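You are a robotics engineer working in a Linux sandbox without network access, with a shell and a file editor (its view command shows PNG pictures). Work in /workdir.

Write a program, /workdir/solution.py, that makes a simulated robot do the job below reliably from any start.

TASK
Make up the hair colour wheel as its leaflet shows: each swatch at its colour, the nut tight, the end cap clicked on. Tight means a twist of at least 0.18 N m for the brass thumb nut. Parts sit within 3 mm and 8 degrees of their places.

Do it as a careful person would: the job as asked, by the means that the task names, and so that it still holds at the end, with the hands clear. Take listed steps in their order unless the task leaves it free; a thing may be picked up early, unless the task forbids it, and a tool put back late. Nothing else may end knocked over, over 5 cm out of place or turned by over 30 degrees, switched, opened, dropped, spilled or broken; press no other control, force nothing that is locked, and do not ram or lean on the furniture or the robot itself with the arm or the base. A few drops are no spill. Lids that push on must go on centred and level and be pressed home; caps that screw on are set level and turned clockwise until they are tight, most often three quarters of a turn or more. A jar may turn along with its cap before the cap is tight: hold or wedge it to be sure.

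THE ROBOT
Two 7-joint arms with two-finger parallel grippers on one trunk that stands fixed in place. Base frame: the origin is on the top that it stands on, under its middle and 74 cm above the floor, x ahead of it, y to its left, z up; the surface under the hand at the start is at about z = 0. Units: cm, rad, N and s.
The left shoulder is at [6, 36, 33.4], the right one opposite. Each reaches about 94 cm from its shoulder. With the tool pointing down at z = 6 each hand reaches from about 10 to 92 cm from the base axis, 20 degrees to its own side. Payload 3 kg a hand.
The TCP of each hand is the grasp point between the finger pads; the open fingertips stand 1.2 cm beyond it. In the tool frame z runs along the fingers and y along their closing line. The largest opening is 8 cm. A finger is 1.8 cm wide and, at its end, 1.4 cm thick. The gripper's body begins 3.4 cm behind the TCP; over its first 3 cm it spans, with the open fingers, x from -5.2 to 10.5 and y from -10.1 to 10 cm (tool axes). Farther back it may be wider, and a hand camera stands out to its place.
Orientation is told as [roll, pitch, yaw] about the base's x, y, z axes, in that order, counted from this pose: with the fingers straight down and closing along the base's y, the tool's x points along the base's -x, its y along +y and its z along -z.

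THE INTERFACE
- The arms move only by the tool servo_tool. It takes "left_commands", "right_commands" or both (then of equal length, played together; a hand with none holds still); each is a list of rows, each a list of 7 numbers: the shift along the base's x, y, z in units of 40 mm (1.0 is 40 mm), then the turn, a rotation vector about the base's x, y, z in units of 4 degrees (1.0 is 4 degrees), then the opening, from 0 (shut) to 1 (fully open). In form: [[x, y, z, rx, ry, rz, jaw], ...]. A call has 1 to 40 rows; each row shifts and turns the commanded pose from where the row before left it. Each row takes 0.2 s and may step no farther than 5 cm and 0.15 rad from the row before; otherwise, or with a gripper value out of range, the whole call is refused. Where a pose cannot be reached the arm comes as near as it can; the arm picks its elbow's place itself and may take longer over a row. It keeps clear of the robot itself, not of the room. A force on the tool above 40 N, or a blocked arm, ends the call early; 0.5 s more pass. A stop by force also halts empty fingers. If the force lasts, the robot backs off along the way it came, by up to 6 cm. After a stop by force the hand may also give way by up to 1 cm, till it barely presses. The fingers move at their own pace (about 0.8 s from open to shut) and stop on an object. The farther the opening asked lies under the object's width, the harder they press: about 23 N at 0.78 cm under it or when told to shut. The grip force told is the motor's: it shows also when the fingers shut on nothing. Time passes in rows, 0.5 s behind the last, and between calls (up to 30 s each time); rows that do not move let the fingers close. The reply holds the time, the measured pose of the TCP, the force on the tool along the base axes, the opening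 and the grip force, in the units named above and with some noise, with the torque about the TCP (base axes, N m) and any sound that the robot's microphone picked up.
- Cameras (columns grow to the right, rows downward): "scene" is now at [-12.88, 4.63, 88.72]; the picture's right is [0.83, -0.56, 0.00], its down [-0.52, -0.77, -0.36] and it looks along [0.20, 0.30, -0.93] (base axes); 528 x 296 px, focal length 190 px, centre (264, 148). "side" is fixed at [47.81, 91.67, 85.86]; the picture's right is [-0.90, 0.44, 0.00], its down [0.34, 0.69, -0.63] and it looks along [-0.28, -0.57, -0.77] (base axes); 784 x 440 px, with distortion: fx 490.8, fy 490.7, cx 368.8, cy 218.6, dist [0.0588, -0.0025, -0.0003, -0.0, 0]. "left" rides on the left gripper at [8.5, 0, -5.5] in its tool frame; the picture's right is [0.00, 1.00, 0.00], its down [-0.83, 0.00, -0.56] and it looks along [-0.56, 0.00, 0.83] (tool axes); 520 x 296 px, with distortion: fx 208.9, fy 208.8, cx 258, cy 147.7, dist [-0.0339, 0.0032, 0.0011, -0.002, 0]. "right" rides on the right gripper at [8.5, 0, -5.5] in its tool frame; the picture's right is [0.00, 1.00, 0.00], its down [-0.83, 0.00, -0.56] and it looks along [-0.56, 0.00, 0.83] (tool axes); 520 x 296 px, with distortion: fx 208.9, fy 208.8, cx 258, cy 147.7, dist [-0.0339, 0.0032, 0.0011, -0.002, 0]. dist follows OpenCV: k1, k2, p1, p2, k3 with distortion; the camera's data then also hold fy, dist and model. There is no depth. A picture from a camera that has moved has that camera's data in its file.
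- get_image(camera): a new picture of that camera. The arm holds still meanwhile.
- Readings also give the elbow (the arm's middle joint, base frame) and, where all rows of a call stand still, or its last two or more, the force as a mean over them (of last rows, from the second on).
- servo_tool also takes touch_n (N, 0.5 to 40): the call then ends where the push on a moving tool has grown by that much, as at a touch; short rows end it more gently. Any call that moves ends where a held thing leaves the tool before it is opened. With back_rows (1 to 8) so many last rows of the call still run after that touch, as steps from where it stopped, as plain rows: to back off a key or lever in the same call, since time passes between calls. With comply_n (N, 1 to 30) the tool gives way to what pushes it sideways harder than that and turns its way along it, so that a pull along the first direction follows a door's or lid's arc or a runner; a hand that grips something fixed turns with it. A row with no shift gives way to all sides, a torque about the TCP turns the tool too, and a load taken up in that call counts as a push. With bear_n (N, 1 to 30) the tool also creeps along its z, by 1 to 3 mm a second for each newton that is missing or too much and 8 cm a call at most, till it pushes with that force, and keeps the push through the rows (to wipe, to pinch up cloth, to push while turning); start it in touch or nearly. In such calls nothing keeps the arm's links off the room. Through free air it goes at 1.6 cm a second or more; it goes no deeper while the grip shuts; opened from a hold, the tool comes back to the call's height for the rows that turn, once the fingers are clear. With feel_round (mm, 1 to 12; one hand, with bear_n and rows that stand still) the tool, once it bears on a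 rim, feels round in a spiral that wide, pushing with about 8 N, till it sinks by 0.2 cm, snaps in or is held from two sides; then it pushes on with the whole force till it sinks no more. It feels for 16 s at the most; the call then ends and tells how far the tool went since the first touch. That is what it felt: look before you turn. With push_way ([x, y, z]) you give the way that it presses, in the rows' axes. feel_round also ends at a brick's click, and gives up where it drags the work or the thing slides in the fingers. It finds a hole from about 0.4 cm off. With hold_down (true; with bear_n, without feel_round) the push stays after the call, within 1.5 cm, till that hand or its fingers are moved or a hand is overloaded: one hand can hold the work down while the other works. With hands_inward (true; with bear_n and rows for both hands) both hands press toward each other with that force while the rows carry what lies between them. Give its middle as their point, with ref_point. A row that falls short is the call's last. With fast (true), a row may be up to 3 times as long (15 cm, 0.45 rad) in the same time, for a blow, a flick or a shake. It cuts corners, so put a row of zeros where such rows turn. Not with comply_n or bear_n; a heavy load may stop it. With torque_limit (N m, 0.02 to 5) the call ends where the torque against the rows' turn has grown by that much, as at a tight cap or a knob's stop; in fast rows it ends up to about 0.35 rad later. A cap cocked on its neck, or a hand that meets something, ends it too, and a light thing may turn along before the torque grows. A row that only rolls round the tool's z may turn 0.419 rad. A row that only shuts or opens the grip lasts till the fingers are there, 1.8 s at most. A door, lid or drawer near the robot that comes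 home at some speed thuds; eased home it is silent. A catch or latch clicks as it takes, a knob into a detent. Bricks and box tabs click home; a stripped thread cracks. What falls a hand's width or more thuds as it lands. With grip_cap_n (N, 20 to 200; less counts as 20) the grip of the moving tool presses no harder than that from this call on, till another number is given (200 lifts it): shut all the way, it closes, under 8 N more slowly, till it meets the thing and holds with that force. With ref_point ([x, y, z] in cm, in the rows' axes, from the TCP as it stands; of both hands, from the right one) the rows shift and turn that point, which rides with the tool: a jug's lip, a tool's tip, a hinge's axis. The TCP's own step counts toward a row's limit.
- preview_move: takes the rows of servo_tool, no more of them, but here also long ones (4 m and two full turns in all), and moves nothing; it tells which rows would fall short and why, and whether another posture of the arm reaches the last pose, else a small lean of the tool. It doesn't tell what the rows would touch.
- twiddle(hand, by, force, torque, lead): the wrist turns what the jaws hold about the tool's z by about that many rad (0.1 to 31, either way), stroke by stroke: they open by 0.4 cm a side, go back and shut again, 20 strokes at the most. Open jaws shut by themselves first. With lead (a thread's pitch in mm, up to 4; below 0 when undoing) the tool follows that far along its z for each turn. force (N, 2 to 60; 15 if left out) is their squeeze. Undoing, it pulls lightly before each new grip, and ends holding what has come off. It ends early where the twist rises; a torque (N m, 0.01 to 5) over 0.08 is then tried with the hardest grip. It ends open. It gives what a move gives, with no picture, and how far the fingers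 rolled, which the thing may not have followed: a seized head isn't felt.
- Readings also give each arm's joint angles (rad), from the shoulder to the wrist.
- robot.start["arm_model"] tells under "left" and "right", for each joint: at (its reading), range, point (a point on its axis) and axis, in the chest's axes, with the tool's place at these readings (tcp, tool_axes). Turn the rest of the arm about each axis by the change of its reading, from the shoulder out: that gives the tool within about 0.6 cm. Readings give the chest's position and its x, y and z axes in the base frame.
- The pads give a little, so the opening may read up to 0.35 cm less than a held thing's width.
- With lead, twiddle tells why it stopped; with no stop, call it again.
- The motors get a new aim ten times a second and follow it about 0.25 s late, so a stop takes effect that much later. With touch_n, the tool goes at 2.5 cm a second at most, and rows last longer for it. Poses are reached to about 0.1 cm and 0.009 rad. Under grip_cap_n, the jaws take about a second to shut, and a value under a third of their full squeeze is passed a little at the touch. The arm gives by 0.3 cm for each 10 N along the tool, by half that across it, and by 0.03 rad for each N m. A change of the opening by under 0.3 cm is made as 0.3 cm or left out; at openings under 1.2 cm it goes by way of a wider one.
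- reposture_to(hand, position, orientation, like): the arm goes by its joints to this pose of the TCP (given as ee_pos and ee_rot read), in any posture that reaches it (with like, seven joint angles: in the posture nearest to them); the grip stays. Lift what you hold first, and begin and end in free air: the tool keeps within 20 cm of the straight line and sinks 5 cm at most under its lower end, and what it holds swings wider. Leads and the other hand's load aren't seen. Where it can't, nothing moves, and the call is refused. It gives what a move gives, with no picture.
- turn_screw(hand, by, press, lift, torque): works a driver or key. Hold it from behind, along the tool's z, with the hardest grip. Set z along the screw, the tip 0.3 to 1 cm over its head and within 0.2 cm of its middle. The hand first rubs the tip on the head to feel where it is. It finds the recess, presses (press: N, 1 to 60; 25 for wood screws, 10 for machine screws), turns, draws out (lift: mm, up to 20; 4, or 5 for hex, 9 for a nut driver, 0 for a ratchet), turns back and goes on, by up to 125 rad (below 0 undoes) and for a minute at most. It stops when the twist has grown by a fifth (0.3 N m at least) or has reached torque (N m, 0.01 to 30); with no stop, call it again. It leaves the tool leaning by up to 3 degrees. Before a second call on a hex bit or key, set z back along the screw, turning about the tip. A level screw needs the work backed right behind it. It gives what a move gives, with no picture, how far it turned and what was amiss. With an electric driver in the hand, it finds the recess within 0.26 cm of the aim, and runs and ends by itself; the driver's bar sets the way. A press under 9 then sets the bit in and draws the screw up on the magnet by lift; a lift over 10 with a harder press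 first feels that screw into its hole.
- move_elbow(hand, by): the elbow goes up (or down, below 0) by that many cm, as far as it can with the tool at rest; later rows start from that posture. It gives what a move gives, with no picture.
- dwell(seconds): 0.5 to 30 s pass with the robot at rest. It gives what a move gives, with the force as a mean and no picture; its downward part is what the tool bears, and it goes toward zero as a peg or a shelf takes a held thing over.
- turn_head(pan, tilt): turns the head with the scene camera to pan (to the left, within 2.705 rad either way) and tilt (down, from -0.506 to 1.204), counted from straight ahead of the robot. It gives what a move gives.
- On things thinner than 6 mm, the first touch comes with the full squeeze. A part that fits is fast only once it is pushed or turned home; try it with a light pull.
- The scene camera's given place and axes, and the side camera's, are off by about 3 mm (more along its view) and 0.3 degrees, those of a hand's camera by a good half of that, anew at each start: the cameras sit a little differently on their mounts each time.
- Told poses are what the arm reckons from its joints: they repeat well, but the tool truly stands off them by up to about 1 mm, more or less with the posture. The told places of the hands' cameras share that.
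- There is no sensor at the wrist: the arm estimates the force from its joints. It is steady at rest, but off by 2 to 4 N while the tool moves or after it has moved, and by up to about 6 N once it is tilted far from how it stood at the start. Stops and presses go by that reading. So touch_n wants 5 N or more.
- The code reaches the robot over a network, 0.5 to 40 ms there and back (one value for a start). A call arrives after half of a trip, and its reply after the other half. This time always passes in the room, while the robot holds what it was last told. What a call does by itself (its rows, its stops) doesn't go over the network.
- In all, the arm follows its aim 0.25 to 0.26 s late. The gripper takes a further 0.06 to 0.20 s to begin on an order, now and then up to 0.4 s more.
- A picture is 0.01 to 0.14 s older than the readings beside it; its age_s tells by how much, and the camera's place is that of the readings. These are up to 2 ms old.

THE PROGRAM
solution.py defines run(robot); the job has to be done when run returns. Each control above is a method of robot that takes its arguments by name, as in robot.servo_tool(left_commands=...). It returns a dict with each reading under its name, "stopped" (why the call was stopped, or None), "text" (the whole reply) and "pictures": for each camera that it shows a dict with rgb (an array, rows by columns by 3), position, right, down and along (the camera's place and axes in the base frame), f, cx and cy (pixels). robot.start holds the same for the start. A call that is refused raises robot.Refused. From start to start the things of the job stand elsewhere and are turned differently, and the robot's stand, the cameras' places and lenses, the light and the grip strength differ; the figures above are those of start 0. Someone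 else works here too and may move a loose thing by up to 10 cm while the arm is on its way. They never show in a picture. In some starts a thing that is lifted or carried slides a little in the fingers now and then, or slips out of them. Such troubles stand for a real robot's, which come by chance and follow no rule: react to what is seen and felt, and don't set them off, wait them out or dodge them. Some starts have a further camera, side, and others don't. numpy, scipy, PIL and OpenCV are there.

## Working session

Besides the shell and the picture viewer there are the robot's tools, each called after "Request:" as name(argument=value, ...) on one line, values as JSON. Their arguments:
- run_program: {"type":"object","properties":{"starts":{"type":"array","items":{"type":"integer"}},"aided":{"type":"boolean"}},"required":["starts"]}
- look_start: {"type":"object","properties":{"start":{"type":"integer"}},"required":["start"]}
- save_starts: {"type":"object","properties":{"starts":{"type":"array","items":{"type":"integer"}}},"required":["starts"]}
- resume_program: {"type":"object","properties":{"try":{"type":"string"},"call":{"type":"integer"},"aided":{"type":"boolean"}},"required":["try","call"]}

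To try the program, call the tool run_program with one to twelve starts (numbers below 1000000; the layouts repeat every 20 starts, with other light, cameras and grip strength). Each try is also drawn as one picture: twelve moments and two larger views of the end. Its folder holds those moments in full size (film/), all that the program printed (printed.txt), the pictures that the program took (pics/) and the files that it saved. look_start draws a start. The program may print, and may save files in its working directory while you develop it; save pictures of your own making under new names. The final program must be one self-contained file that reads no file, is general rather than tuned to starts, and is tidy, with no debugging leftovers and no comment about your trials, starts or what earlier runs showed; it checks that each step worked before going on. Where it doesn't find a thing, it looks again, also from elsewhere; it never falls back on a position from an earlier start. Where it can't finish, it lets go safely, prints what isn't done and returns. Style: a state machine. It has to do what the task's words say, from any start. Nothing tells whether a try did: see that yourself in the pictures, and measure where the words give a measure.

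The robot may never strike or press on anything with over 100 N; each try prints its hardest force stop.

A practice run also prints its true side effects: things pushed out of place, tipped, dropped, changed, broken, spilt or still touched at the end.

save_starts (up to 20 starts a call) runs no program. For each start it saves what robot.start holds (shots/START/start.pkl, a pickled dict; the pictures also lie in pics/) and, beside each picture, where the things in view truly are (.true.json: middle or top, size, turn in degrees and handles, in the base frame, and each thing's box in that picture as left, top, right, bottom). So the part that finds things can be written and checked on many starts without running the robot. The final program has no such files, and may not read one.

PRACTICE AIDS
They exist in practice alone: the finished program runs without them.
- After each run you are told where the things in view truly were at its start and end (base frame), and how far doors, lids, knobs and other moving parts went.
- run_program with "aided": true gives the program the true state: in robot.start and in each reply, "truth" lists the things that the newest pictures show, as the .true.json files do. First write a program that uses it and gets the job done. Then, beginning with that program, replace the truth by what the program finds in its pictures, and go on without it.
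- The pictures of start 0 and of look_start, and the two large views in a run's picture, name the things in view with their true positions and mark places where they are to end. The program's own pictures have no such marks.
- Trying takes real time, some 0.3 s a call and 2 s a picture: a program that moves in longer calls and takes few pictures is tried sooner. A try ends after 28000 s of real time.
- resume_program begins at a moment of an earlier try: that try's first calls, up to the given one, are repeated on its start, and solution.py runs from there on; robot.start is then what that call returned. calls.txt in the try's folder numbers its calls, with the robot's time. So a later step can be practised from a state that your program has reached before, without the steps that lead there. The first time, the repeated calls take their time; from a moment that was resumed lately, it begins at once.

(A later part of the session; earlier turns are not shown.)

View /workdir/dev/a.png

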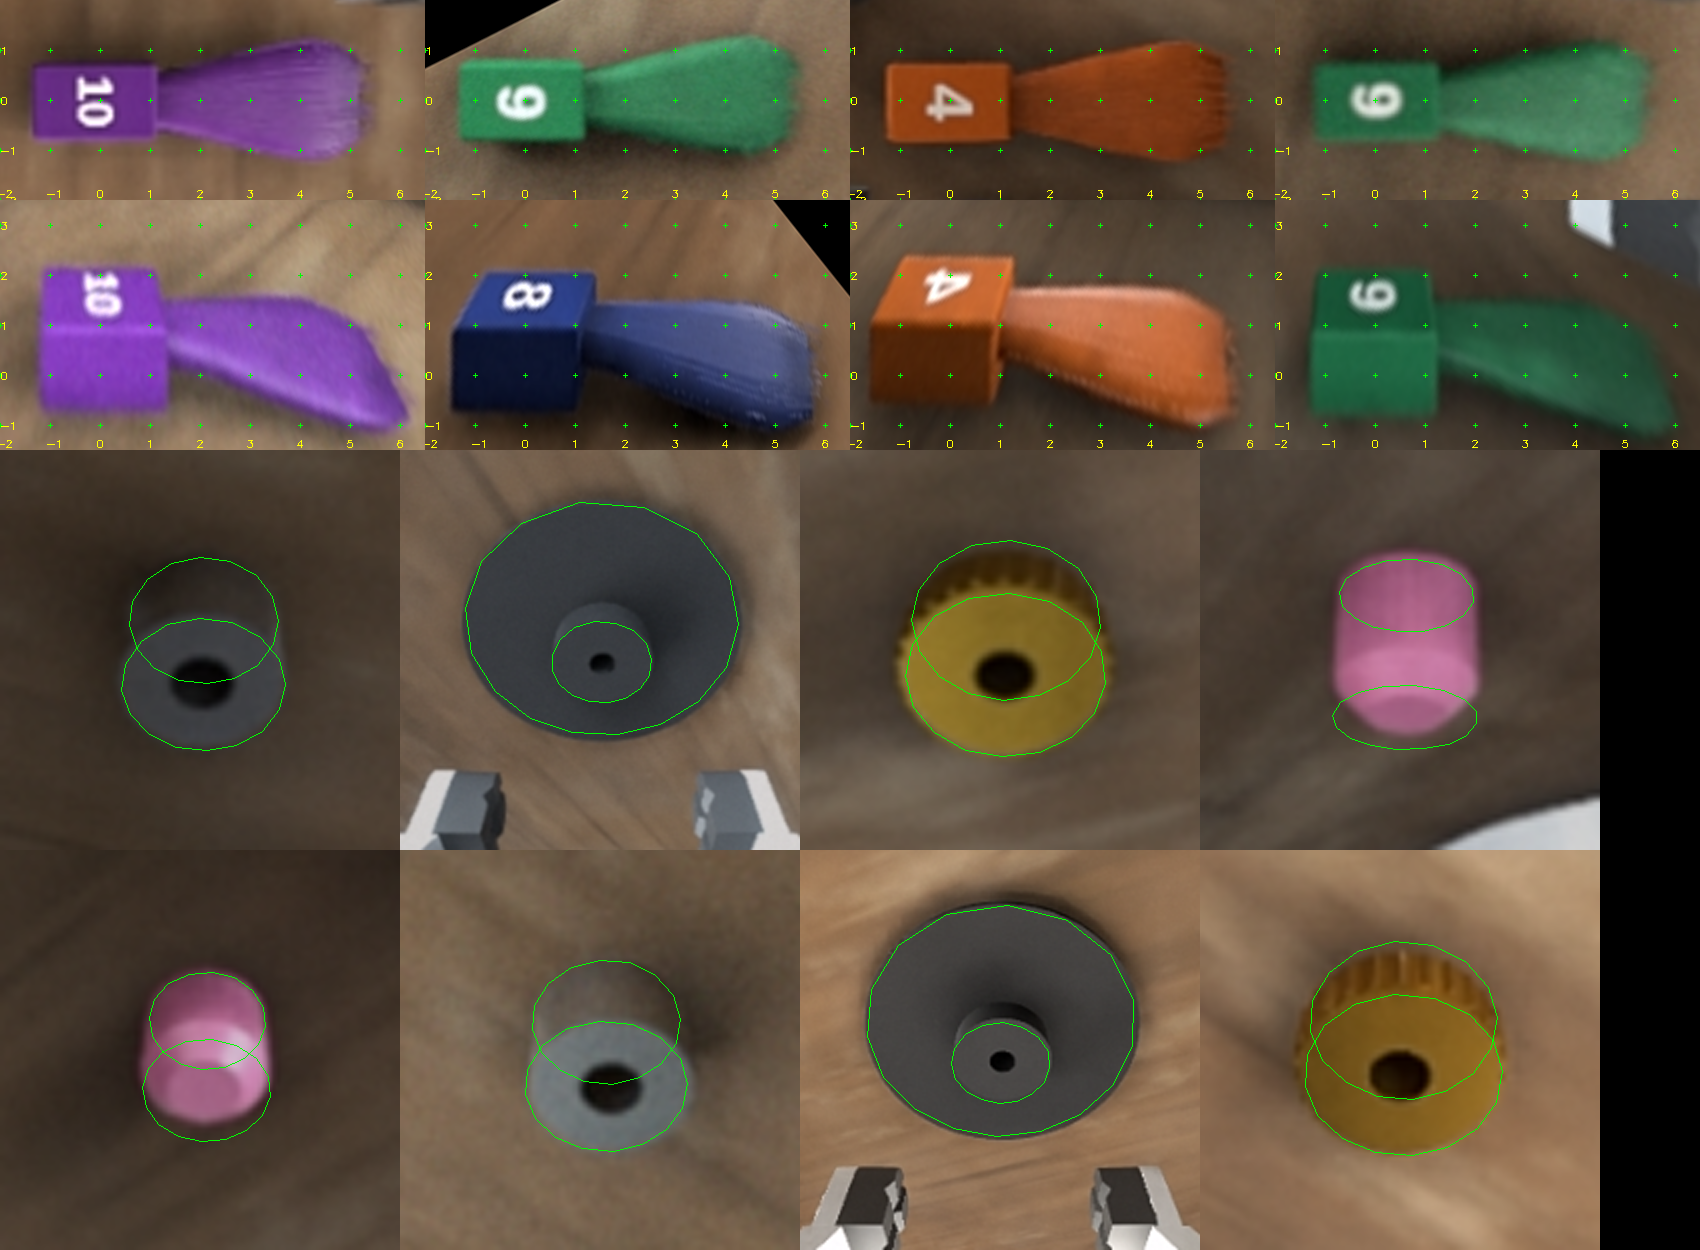

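```bash
cd /workdir; wc -l src/* dev/*; cat src/00_head.py src/20_kit.py src/40_picture.py
```

```text
      11 src/00_head.py
     445 src/10_motion.py
      74 src/20_kit.py
     228 src/30_plan.py
     110 src/40_picture.py
     338 src/60_job.py
  112631 dev/D.pkl
   11091 dev/a.png
      51 dev/aided.py
   11734 dev/b.png
      26 dev/base.py
       2 dev/c.sh
      26 dev/cam.py
      27 dev/col.py
      10 dev/data.py
      28 dev/exp1.py
      38 dev/fing.py
      22 dev/fitcol.py
      48 dev/kin.py
     611 dev/layouts.png
      25 dev/layouts.py
      29 dev/log.py
    8802 dev/m_left0.png
    9324 dev/m_left1.png
    9410 dev/m_right0.png
    9254 dev/m_right1.png
    7076 dev/m_scene0.png
    7852 dev/m_scene1.png
    7761 dev/m_side0.png
    7662 dev/m_side1.png
       2 dev/mk.sh
      13 dev/mont.py
      16 dev/mounts.pkl
      16 dev/phys.py
      29 dev/plan_t.py
       3 dev/show.sh
    1206 dev/sol.py
      19 dev/t.py
       7 dev/t2.py
      13 dev/tile.py
      12 dev/tools.py
      11 dev/tt.py
      29 dev/vis.py
      20 dev/wh.py
  206142 total
"""Makes up the hair colour wheel as its leaflet shows."""

import re
from typing import NamedTuple

import cv2
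import numpy as np
from scipy import ndimage
from scipy.spatial.distance import cdist
from scipy.spatial.transform import Rotation



# --------------------------------------------------------------------------------------
# The kit (cm)
# --------------------------------------------------------------------------------------

COLOURS = ("black", "brown", "red", "orange", "gold", "white", "grey", "blue", "green", "purple")
POCKET_STEP = -2 * np.pi / len(COLOURS)     # the pockets follow each other clockwise
WHEEL_RADIUS, PLATE_TOP, POST_TOP, POCKET_RADIUS = 12.8, 1.6, 7.2, 5.54


class Pose(NamedTuple):
    """Where a thing stands: the middle of its foot (a swatch: of its head's) and its heading."""
    place: np.ndarray
    yaw: float = 0.0

    def carry(self, points):
        return self.place + np.asarray(points, float) @ rot_z(self.yaw).T

    @property
    def on_wheel(self):
        return self.place[2] > 1

    def is_near(self, pose):
        return np.linalg.norm(self.place - pose.place) < 1.5 and abs(wrap(self.yaw - pose.yaw)) < 0.25


class Part(NamedTuple):
    name: str
    width: float        # where the fingers take it
    height: float
    radius: float       # of its footprint
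    grip_foot: float    # how far the fingertips stay above its foot
    seat: float         # the height of its foot once it is fitted

    @property
    def is_swatch(self):
        return self.name in COLOURS

    def footprint(self, pose):
        """Upright cylinders (x, y, top, radius) that cover it."""
        cylinders = np.array([(-0.5, 0, 1.6, 0.8), (0.5, 0, 1.6, 0.8), (1.8, 0, 1.3, 0.8),
                              (3.2, 0, 1.1, 1.1), (4.5, 0, 0.7, 1.3)]
                             if self.is_swatch else [(0, 0, self.height, self.radius)])
        return np.column_stack([pose.carry(cylinders[:, :3]), cylinders[:, 3]])

    def home(self, wheel):
        if not self.is_swatch:
            return Pose(wheel.place + self.seat * UP)
        yaw = wheel.yaw + POCKET_STEP * COLOURS.index(self.name)
        return Pose(wheel.place + POCKET_RADIUS * heading(yaw) + self.seat * UP, yaw)


SLEEVE = Part("sleeve", 2.2, 1.6, 1.1, 0.5, 1.6)
SWATCHES = tuple(Part(colour, 1.5, 1.6, 1.3, 0.6, 1.6) for colour in COLOURS)
DISC = Part("disc", 3.4, 1.6, 5.0, 0.6, 3.2)
NUT = Part("nut", 2.75, 1.4, 1.4, 0.5, 4.8)
CAP = Part("cap", 1.7, 1.7, 0.85, 0.3, 6.3)
PARTS = (SLEEVE, *SWATCHES, DISC, NUT, CAP)     # in the leaflet's order


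class Scene:
    """Where the wheel and the parts were last seen."""

    def __init__(self):
        self.wheel = None
        self.loose = {}
        self.fitted = []

    def clutter(self, without):
        """Upright cylinders that cover the wheel and all parts but one."""
        poses = {part: part.home(self.wheel) for part in self.fitted} | self.loose
        wheel = [(*self.wheel.place[:2], PLATE_TOP, WHEEL_RADIUS), (*self.wheel.place[:2], POST_TOP, 0.4)]
        return np.vstack([wheel] + [part.footprint(pose) for part, pose in poses.items() if part != without])


# --------------------------------------------------------------------------------------
# Pictures from a hand's camera, and fitting known edges to them
# --------------------------------------------------------------------------------------

def box(xs, ys, zs):
    return np.array([(x, y, z) for x in xs for y in ys for z in zs], float)


def chain(points):
    """The edges (n, 2, 3) that join a row of points."""
    points = np.asarray(points, float)
    return np.stack([points[:-1], points[1:]], 1)


def arc(radius, height, start=0.0, end=2 * np.pi, count=17):
    angles = np.linspace(start, end, count)
    return np.column_stack([radius * np.cos(angles), radius * np.sin(angles), np.full(count, height)])


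def placed(points, poses):
    """Points of a model (..., 3), put at each of some poses (x, y, yaw)."""
    moved = np.einsum("nij,...j->n...i", rot_z(poses[:, 2]), points)
    return moved + np.pad(poses[:, :2], ((0, 0), (0, 1))).reshape(-1, *[1] * (moved.ndim - 2), 3)


def climb(score, start, steps, spans):
    """Maximises score(candidates, span) by trying ever finer grids round the best candidate."""
    best = np.array(start, float)
    grid = np.stack(np.meshgrid(*[np.arange(-2, 3) * step if step else [0] for step in steps]), -1)
    for level, span in enumerate(spans):
        candidates = best + grid.reshape(-1, len(best)) * 0.5 ** level
        best = candidates[np.argmax(score(candidates, span))]
    return best


def both_fingers(points, gap):
    """Points given from one finger's pad, in the tool's frame for both fingers."""
    points = points + [0, gap / 2, 0]
    return [points, points * MIRROR]


FINGER_SOLIDS = (box((-1.1, 1.1), (-0.15, 1.7), (-0.8, 1.35)),
                 np.vstack([box((-1.2, 1.2), (0.7, 1.9), (-0.5,)), box((-1.4, 1.4), (1.2, 4.2), (-3.4,))]))


FINGER_EDGES = np.vstack([
    chain([(0.9, 0.1, 0.98), (0.9, 0.88, 0.98), (0.9, 0.88, -0.52), (-0.9, 0.88, -0.52), (-0.9, 0.1, -0.52)]),
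    chain([(0.9, 0.88, 0.98), (0.9, 1.45, 0.98), (0.9, 1.45, -0.52)]),
    [[(0.9, 0.0, -0.52), (0.9, 0.88, -0.52)], [(0.9, 1.54, -0.52), (0.9, 2.54, -2.0)],
     [(-0.92, 0.76, -0.52), (-0.92, 1.53, -2.0)]]])


class Picture:
    def __init__(self, data, place, axes, gap):
        self.data, self.place, self.axes, self.gap = data, place, axes, gap
        self.origin = place + axes @ CAMERA_MOUNT
        self.frame = np.array([data["right"], data["down"], data["along"]], float)
        self.tones = np.log(cv2.GaussianBlur(data["rgb"].astype(np.float32), (0, 0), 0.6) + 15)
        self.clear = np.zeros(self.tones.shape[:2], np.float32)     # 1 where the hand hides nothing
        self.clear[2:-2, 2:-2] = 1

    def project(self, points):
        local = (points - self.origin) @ self.frame.T
        x, y = np.moveaxis(local[..., :2] / np.maximum(local[..., 2:], 1e-3), -1, 0)
        k1, k2, p1, p2, k3 = self.data.get("dist", np.zeros(5))
        square = np.minimum(x * x + y * y, 4)
        bulge = 1 + square * (k1 + square * (k2 + square * k3))
        x, y = (x * bulge + 2 * p1 * x * y + p2 * (square + 2 * x * x),
                y * bulge + 2 * p2 * x * y + p1 * (square + 2 * y * y))
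        pixels = np.stack([x * self.data["f"] + self.data["cx"],
                           y * self.data.get("fy", self.data["f"]) + self.data["cy"]], -1)
        return np.where(square[..., None] < 4, pixels, -1000).astype(np.float32)

    def hide(self, corners):
        """Marks what a convex solid covers."""
        pixels = self.project(corners)
        pixels = pixels[pixels[:, 0] > -1000]
        if len(pixels) > 2:
            cv2.fillConvexPoly(self.clear, cv2.convexHull(pixels.round().astype(np.int32)), 0)

    def mount_error(self):
        """How far the camera sits from its nominal place, in the tool's axes, judged by the fingers."""
        edges = self.place + np.vstack(both_fingers(FINGER_EDGES, self.gap)) @ self.axes.T
        error = climb(lambda shifts, span: self.contrast(edges - (shifts @ self.frame)[:, None, None], span),
                      np.zeros(3), (0.12, 0.12, 0.3), (3, 2, 1.2, 1, 1))
        return error @ self.frame @ self.axes

    def hide_fingers(self):
        for solid in FINGER_SOLIDS:
            for corners in both_fingers(solid, self.gap):
                self.hide(self.place + corners @ self.axes.T)

    @staticmethod
    def sample(image, pixels):
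        values = cv2.remap(image, pixels.reshape(len(pixels), -1, 2).astype(np.float32), None, cv2.INTER_LINEAR)
        return values.reshape(pixels.shape[:-1] + image.shape[2:])

    def contrast(self, edges, span):
        """How well each set of edges (sets, n, 2, 3) lies on steps of colour, taken span pixels to either side."""
        share = np.linspace(0.15, 0.85, 5)[:, None]
        pixels = self.project(edges[:, :, :1] * (1 - share) + edges[:, :, 1:] * share)
        run = pixels[:, :, -1:] - pixels[:, :, :1]
        length = np.linalg.norm(run, axis=3, keepdims=True) + 1e-6
        across = span * run[..., ::-1] * [1, -1] / length
        step = self.sample(self.tones, pixels + across) - self.sample(self.tones, pixels - across)
        seen = (self.sample(self.clear, pixels + across) * self.sample(self.clear, pixels - across)).min((0, 2))
        weight = seen * np.sqrt(length.mean((0, 2, 3)))
        return np.sqrt(np.linalg.norm(step.mean(2), axis=2)) @ weight / (weight.sum() + 1e-6)
```

```bash
cd /workdir; cat src/60_job.py; cat dev/aided.py dev/log.py dev/mk.sh
```

```text
# --------------------------------------------------------------------------------------
# The job, as a state machine: each state is a method that returns the next state
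# --------------------------------------------------------------------------------------

# Places of a hand's camera from which the table is looked over; the later ones only if need be.
VIEWS = [(27, 70, 40), (34, 37, 41), (28, 3, 40), (34, -31, 41), (27, -60, 40)]
MORE_VIEWS = [(x, y, 32) for x in (14, 38) for y in (14, -14, 58, -58, 80)] + [(36, 36, 32), (36, -36, 32)]
VIEW_LEAN = np.radians(28)
SAFE_HEIGHT = 36.0
TOUCH = 7.0                         # N
THREAD_PITCH, THREAD_LENGTH, NUT_TORQUE = 1.25, 7.5, 0.3    # mm, mm, N m
POCKET_FLOOR, POCKET_WALL = 0.26, 0.75     # the most that a head stands too high on these
CRAMPED = 3.0                       # the planner's cost above which the wheel is given more room
SETBACKS_PER_PART = 8


class Job:
    def __init__(self, robot):
        self.room, self.scene = Room(), Scene()
        self.arms = Arms(robot, self.room)
        self.eyes = Eyes(self.arms, self.room, self.scene)
        self.planner = Planner(self.room, self.scene)
        self.hand = "left"
        self.part = self.plan = None
        self.offset = None          # of the held part from where the grasp was meant, in tool axes
        self.origin = None          # of the wheel, as long as it has not been slid
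        self.setbacks = 0

    def run(self):
        state = self.start
        while state is not None:
            try:
                state = state()
            except Setback as setback:
                print(f"{self.part.name if self.part else 'start'}: {setback}")
                self.setbacks += 1
                hopeless = isinstance(setback, Impasse) or self.setbacks > SETBACKS_PER_PART
                state = None if hopeless else self.recover
        self.finish()

    # ---- helpers ----

    def take_turn(self, hand):
        self.arms.park(other(hand))
        self.hand = hand

    def look_from(self, camera_place):
        """Brings a hand's camera to look down from a place; tells whether one could get there."""
        options = []
        for hand in HANDS:
            for yaw in np.radians([90, -90, 180, 0]):
                axes = tool_axes(yaw, VIEW_LEAN)
                path = [(camera_place - axes @ CAMERA_MOUNT, axes)] * 2
                cost = self.planner.cost(hand, path) + 1.0 * (hand != self.hand) + 2 * abs(np.cos(yaw))
                options.append((cost, hand, path))
        cost, hand, path = min(options, key=lambda option: option[0])
        if np.isfinite(cost):
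            self.take_turn(hand)
            self.arms.go(hand, path)
        return np.isfinite(cost)

    def check_hold(self):
        if not -0.5 < self.arms.gap(self.hand) - self.part.width < 0.25:
            raise Setback(f"it is not in the fingers, which stand {self.arms.gap(self.hand)} cm apart")

    def check_reach(self, place, axes):
        if not self.arms.can_slide(self.hand, place, axes):
            self.room.dead_ends.append((self.hand, place, axes))
            raise Setback("the arm cannot get there in this posture")

    def aim(self, path):
        """A path of the tool, corrected for how the part sits in the fingers."""
        return [(place + axes @ self.offset, axes) for place, axes in path]

    def seat_path(self):
        home = self.part.home(self.scene.wheel)
        pose = home if self.part.is_swatch else Pose(home.place, self.plan.spin)
        return self.aim(self.plan.grasp.wheel_path(self.part, pose))

    def lower(self, place, axes, stride=0.2):
        """Lowers the tool to a place or till it touches; tells how far it stayed above."""
        self.arms.slide(self.hand, place, axes, stride, touch_n=TOUCH)
        return self.arms.place(self.hand)[2] - place[2]

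    def sink(self, height, axes, stride=0.2):
        """Like lower, straight down from where the tool is."""
        return self.lower(np.append(self.arms.place(self.hand)[:2], height), axes, stride)

    def back_off(self):
        """Raises the tool off the table, and above the post if it is over the wheel."""
        place, axes = self.arms.place(self.hand), self.arms.axes(self.hand)
        if self.scene.wheel and np.linalg.norm((place - self.scene.wheel.place)[:2]) < WHEEL_RADIUS:
            self.arms.move(self.hand, place + max(POST_TOP + 2.8 - place[2], 0) * UP)
        elif place[2] < 4.5:
            self.arms.move(self.hand, place + 1.5 * UP - 2.5 * axes[:, 2])

    def let_go(self, retreat, play=0.9):
        self.arms.set_jaw(self.hand, self.arms.gap(self.hand) + play)
        self.offset = None
        self.arms.move(self.hand, *retreat)

    # ---- states ----

    def start(self):
        for hand in HANDS:
            rise = SAFE_HEIGHT - self.arms.place(hand)[2]
            if rise > 0:
                self.arms.slide(hand, self.arms.place(hand) + rise * UP)
        return self.survey

    def survey(self):
        for view in VIEWS:
            if self.look_from(np.array(view, float)):
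                self.eyes.glance(self.hand)
        self.eyes.take_stock()
        self.origin = self.scene.wheel.place
        return self.choose

    def choose(self):
        self.part = next((part for part in PARTS if part not in self.scene.fitted), None)
        if self.part is None:
            return None
        if self.part not in self.scene.loose:
            return self.search
        due = [self.part] if self.scene.fitted else PARTS
        if self.origin is not None and self.planner.worst_fitting(due, self.scene.wheel) > CRAMPED:
            return self.make_room
        self.plan = self.planner.plan(self.part, self.hand)
        return self.approach

    def make_room(self):
        """Slides the wheel by its post a little way off the pedestal that cramps the hands."""
        spot = self.planner.roomier_spot(self.origin)
        if spot is not None:
            hand, axes = self.planner.post_grip()
            self.take_turn(hand)
            self.arms.set_jaw(hand, 3.0)
            self.arms.go(hand, post_path(self.scene.wheel.place, axes))
            self.eyes.locate_wheel(hand)
            if self.lower(*post_path(self.scene.wheel.place, axes)[1], 0.4) > 0.35:
                raise Setback("the fingers met something beside the post")
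            self.arms.set_jaw(hand, 0.0)
            hover, hold = post_path(spot, axes)
            self.arms.slide(hand, *hold, stride=0.3)
            self.let_go(hover, 2.0)
            self.eyes.locate_wheel(hand)
        self.origin = None
        return self.choose

    def search(self):
        near = self.arms.place(self.hand)
        for view in [(*near[:2], 30)] + VIEWS + MORE_VIEWS:
            if self.look_from(np.array(view, float)):
                self.eyes.glance(self.hand)
                self.eyes.take_stock()
                if self.part in self.scene.loose:
                    return self.choose
        raise Setback("it is nowhere to be seen")

    def approach(self):
        grasp, planned = self.plan.grasp, self.scene.loose[self.part]
        self.take_turn(grasp.hand)
        self.arms.set_jaw(self.hand, grasp.opening(self.part, planned))
        self.arms.go(self.hand, grasp.table_path(self.part, planned))
        seen = self.eyes.locate(self.hand, self.part)
        if seen is None:
            raise Setback("it is not where it was")
        if not seen.is_near(planned):
            raise Setback("it has moved")
        return self.drag if grasp.drags else self.grasp

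    def drag(self):
        grasp, stage = self.plan.grasp, self.plan.stage
        place, axes = grasp.tool(self.part, self.scene.loose[self.part])
        self.check_reach(place, axes)
        self.lower(place + 0.5 * UP, axes, 0.4)
        self.lower(place - 0.3 * UP, axes, 0.1)
        hover, end = grasp.table_path(self.part, stage)
        self.arms.slide(self.hand, *end, stride=0.25, bear_n=6, push_way=(-UP).tolist())
        self.arms.move(self.hand, *hover)
        self.scene.loose[self.part] = stage
        self.eyes.locate(self.hand, self.part)
        self.setbacks += 1
        return self.choose

    def grasp(self):
        hover, (place, axes) = self.plan.grasp.table_path(self.part, self.scene.loose[self.part])
        self.check_reach(place, axes)
        way = (hover[0] - place) / (hover[0][2] - place[2])
        if self.lower(place + 1.6 * way, axes, 0.5) > 0.35 or self.lower(place, axes, 0.25) > 0.35:
            raise Setback("the fingers met something on their way down")
        self.arms.set_jaw(self.hand, 0.0)
        self.check_hold()
        self.offset = self.arms.axes(self.hand).T @ (self.arms.place(self.hand) - place) * [1, 0, 1]
        del self.scene.loose[self.part]
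        self.arms.move(self.hand, *hover)
        self.check_hold()
        return self.carry if self.plan.stage is None else self.set_down

    def set_down(self):
        hover, (place, axes) = self.aim(self.plan.grasp.table_path(self.part, self.plan.stage, skewed=False))
        self.arms.go(self.hand, [hover, (place, axes)])
        self.check_hold()
        self.check_reach(place, axes)
        self.lower(place, axes, 0.4)
        self.let_go(hover)
        self.scene.loose[self.part] = self.plan.stage
        return self.choose

    def carry(self):
        planned = self.scene.wheel
        self.arms.go(self.hand, self.seat_path())
        self.check_hold()
        self.eyes.locate_wheel(self.hand)
        if not self.scene.wheel.is_near(planned):
            return self.carry
        self.check_reach(*self.seat_path()[-1])
        self.arms.sounds = ""
        return self.insert if self.part.is_swatch else self.put_on_post

    def insert(self):
        """Lands the head on the pocket's low outer wall, then slides it inward till it drops in."""
        hover, (place, axes) = self.seat_path()
        outward, aside = rot_z(self.part.home(self.scene.wheel).yaw).T[:2]
        for shift in (0.0, 0.25, -0.25):
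            start = place + 0.3 * outward + shift * aside
            self.lower(start + 1.0 * UP, axes, 0.5)
            height = landing = self.lower(start - 0.15 * UP, axes, 0.1) - 0.15
            if landing > POCKET_FLOOR:
                self.arms.slide(self.hand, start - 0.48 * outward + landing * UP, axes, 0.07, touch_n=10)
                height = self.sink(place[2] - 0.15, axes, 0.1) - 0.15
            self.check_hold()
            print("!! insert" if shift else "     insert", self.part.name, shift, round(landing, 2), round(height, 2))
            if height < POCKET_FLOOR:
                self.let_go(hover, 0.65)
                return self.check
            if height > POCKET_WALL:
                raise Setback("it has slid in the fingers")
            self.arms.slide(self.hand, self.arms.place(self.hand) + 0.5 * UP)
        raise Setback("it does not go into its pocket")

    def put_on_post(self):
        """Lowers it over the post and feels round wherever it catches."""
        hover, (place, axes) = self.seat_path()
        self.lower(hover[0] - 0.4 * UP, axes)
        for _ in range(3):
            height = self.sink(place[2], axes)
            self.check_hold()
            if height < (1.3 if self.part == NUT else 0.8):
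                break
            print("!! catch", self.part.name, round(height, 2))
            self.arms.feel(self.hand, bear_n=8, feel_round=3)
        else:
            raise Setback("it does not go down the post")
        if self.part == NUT:
            return self.tighten
        if self.part == CAP:
            return self.press
        self.let_go(hover)
        return self.check

    def tighten(self):
        """Turns the nut down two turns at a time, following it, till the twist is reached."""
        hover, (place, _) = self.seat_path()
        self.offset, rolled, tight = None, 0.0, False
        while not tight and rolled < 2.5 * THREAD_LENGTH / THREAD_PITCH * 2 * np.pi:
            text = self.arms.call("twiddle", hand=self.hand, by=4 * np.pi, force=15, torque=NUT_TORQUE,
                                  lead=THREAD_PITCH)["text"]
            self.arms.jaw[self.hand] = self.arms.gap(self.hand)
            rolled += max(float(re.search(r"fingers rolled: (\S+)|$", text)[1] or 0), 2.0)
            tight = "rose to the torque asked for" in text
            if not tight:
                left = max(THREAD_LENGTH - THREAD_PITCH * rolled / (2 * np.pi), 0) / 10
                self.sink(place[2] + left, None)
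        self.arms.move(self.hand, np.append(self.arms.place(self.hand)[:2], hover[0][2]))
        print("!! nut", round(rolled, 1))
        if not tight:
            raise Impasse("it does not come tight")
        return self.tick_off

    def press(self):
        for force in (15, 23, 30):
            self.arms.feel(self.hand, bear_n=force)
            if "snap" in self.arms.sounds:
                break
        self.let_go(self.seat_path()[0])
        if "snap" not in self.arms.sounds:
            raise Impasse("it does not click on")
        return self.tick_off

    def check(self):
        if not self.eyes.is_seated(self.hand, self.part):
            raise Setback("it does not sit in its place")
        return self.tick_off

    def tick_off(self):
        self.scene.fitted.append(self.part)
        self.setbacks = 0
        swatches_in = self.part.is_swatch and all(part in self.scene.fitted for part in SWATCHES)
        return self.inspect if swatches_in else self.choose

    def inspect(self):
        """Looks over all the swatches once more before the disc hides their heads."""
        if self.look_from(self.scene.wheel.place + 26 * UP):
            self.eyes.inspect(self.hand)
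        return self.choose

    def recover(self):
        """Backs off; a part that is still in the fingers goes down on the table, to be taken anew."""
        holding = self.offset is not None and self.arms.gap(self.hand) > 0.5
        if not holding and self.arms.jaw[self.hand] < 1:
            self.arms.set_jaw(self.hand, self.part.width + 1)
            self.scene.loose.pop(self.part, None)
        self.back_off()
        if not holding:
            self.offset = None
            return self.choose
        fittings = self.planner.fittings(self.part, self.scene.wheel)
        stage = self.planner.staging(self.part, self.plan.grasp, fittings, self.scene.wheel.place)
        if stage is None:
            raise Impasse("there is no free spot for it")
        self.plan = self.plan._replace(stage=stage)
        return self.set_down

    def finish(self):
        for hand in HANDS:
            try:
                self.arms.park(hand)
            except Setback as setback:
                print(setback)
        missing = [part.name for part in PARTS if part not in self.scene.fitted]
        print(f"Not done: {', '.join(missing)}" if missing else "Done: the wheel is made up.")


def run(robot):
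    Job(robot).run()
def tname(n): return {'sleeve':'spacer sleeve','disc':'clamp disc','nut':'brass thumb nut','cap':'pink end cap'}.get(n,n+' hair swatch')
def tpose(part,t):
    a=np.radians(t['yaw']+90);p=np.array([*t['centre'][:2],t['foot_top_z'][0]])
    return Pose(p-2.2*heading(a),a) if part.is_swatch else Pose(p)
class Eyes:
    def __init__(s,arms,room,scene):
        s.arms,s.room,s.scene=arms,room,scene;s.T={t['name']:t for t in arms.robot.start['truth']};s.new=set(s.T)
    def note(s,hand,tag):
        s.arms.robot.tag=tag;r=s.arms.robot.get_image(camera=hand);T={t['name']:t for t in r['truth']}
        for n,t in T.items():
            if n in s.T and np.linalg.norm(np.subtract(t['centre'],s.T[n]['centre']))>.25 and not (JOB.part and n==tname(JOB.part.name) and (tag.split()[0]!='hover' or JOB.staged==n)) and n not in [tname(p.name) for p in s.scene.fitted]: print('!! moved',tag,n,s.T[n]['centre'],t['centre'],t['yaw']-s.T[n]['yaw'],t['tilt'])
        s.T.update(T);s.new|=set(T)
        if JOB.part and tname(JOB.part.name) in T: t=T[tname(JOB.part.name)];print('     TRUE',tag,t['centre'],t['yaw'],t['tilt'],t['foot_top_z'])
        return T
    def glance(s,hand): s.note(hand,'view')
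    def wheel(s):
        W=s.T['colour wheel base'];s.scene.wheel=Pose(np.array([*W['centre'][:2],0]),np.radians(W['yaw']+90));s.room.post=s.scene.wheel.place
    def take_stock(s):
        s.wheel();L=s.T.get('wheel leaflet',{'centre':[52,47.5],'yaw':-92.6});a=np.radians(L['yaw']+90);s.room.leaflet=Pose(np.array([*L['centre'][:2],0])-9.65*heading(a),a)
        for p in PARTS:
            if p not in s.scene.fitted and tname(p.name) in s.new:
                t=s.T[tname(p.name)]
                if t['tilt']>20: print('!! tipped',t);raise SystemExit
                if p not in s.scene.loose and JOB.part: print('!! found',t['name'],t['centre'],t['tilt'])
                s.scene.loose[p]=tpose(p,t)
        s.new=set()
    def locate(s,hand,part):
        T=s.note(hand,'hover '+part.name);g=JOB.plan.grasp;JOB.staged=tname(part.name) if JOB.plan.stage is not None else None;print('     PLAN',g,JOB.plan.stage)
        if tname(part.name) not in T: s.scene.loose.pop(part);s.new=set();return None
        s.scene.loose[part]=tpose(part,T[tname(part.name)]);return s.scene.loose[part]
    def locate_wheel(s,hand):
        T=s.note(hand,'wheel '+JOB.part.name);s.wheel();t=T.get(tname(JOB.part.name))
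        if t and JOB.offset is not None:
            p=tpose(JOB.part,t).place-(JOB.part.home(s.scene.wheel).place+s.arms.place(hand)-JOB.seat_path()[1][0])
            if JOB.part!=SLEEVE and (abs(p).max()>.22 or t['tilt']>4): print('!! in-hand',JOB.part.name,(p@rot_z(JOB.part.home(s.scene.wheel).yaw)).round(2),t['tilt'])
    def inspect(s,hand): s.note(hand,'inspect')
    def is_seated(s,hand,part):
        T=s.note(hand,'check '+part.name);t=T.get(tname(part.name));s.new=set(T);s.wheel()
        if not t: print('!! not in view',part.name);return True
        h=part.home(s.scene.wheel);p=tpose(part,t);d=(p.place-h.place)@rot_z(h.yaw);da=np.degrees(wrap(p.yaw-h.yaw)) if part.is_swatch else 0
        print('     SEAT',part.name,d.round(2),round(da,1),t['tilt'])
        if abs(d).max()>.3 or t['tilt']>4:
            print('!! seat',part.name,d.round(2),round(da,1),t['tilt'])
            return part==CAP
        return True
def run(robot):
    global JOB
    JOB=Job(Spy(robot));JOB.staged=None;t0=time.time()
    try: JOB.run()
    except SystemExit: pass
    print('!! real',round(time.time()-t0),'sim',JOB.arms.reading['t'])

import pickle, time, builtins
import threading, os, faulthandler
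faulthandler.dump_traceback_later(2400, exit=True)
_LOG=open('log.txt','w',buffering=1)
def print(*a,**k):
    builtins.print(*a,**k,file=_LOG)
    if a and not str(a[0]).startswith(' '): builtins.print(*a,**k)
class Spy:
    """dev only: logs calls and saves pictures"""
    def __init__(s,r): s._r=r; s.start=r.start; s.Refused=r.Refused; s.n=0; s.last=r.start; s.tag=''
    def __getattr__(s,name):
        def f(**kw):
            s.n+=1
            try: r=getattr(s._r,name)(**kw)
            except s.Refused as e: print(f'  #{s.n} {name} REFUSED {e}',{k:np.round(v,2).tolist() for k,v in kw.items() if k in('position','orientation','like')}); raise
            h=kw.get('hand') or ('left' if 'left_commands' in kw else 'right')
            if name=='get_image':
                pickle.dump((r['pictures'][kw['camera']],{k:v for k,v in s.last.items() if k not in('pictures','arm_model')}|{'truth':r.get('truth'),'tag':s.tag,'hand':kw['camera']}),open(f'p{s.n:04d}.pkl','wb')); print(f'  #{s.n} pic {kw["camera"]} {s.tag}')
            elif name=='preview_move':
                if 'short' in r['text']: print(f'  #{s.n} preview',r['text'])
            else:
                s.last=r
                ex=[l for l in r['text'].split('\n') if not l.startswith(('left_','right_','t:','chest','head','left joints','right joints','stops so far'))]
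                o={k:(round(v,2) if isinstance(v,float) else v) for k,v in kw.items() if not k.endswith('commands') and k not in('hand','position','orientation','like')}
                dq=f" dq {np.abs(np.array(r[h+'_joint angles'])-kw['like']).max():.2f}" if 'like' in kw else ''
                print(f"  #{s.n} t{r['t']} {name[:5]} {h[0]} {o or ''} p{r[h+'_ee_pos']} r{r[h+'_ee_rot']} F{r[h+'_force']} T{r[h+'_ft_torque']} g{r[h+'_finger_gap']} q{np.round(r[h+'_joint angles'],1).tolist()}{dq} {' | '.join(ex)}".replace(', ',','))
            return r
        return f
#!/bin/bash
cd /workdir; (cat src/[0-9]*.py; cat dev/log.py; cat) > solution.py; cat src/[0-9]*.py > dev/sol.py
```

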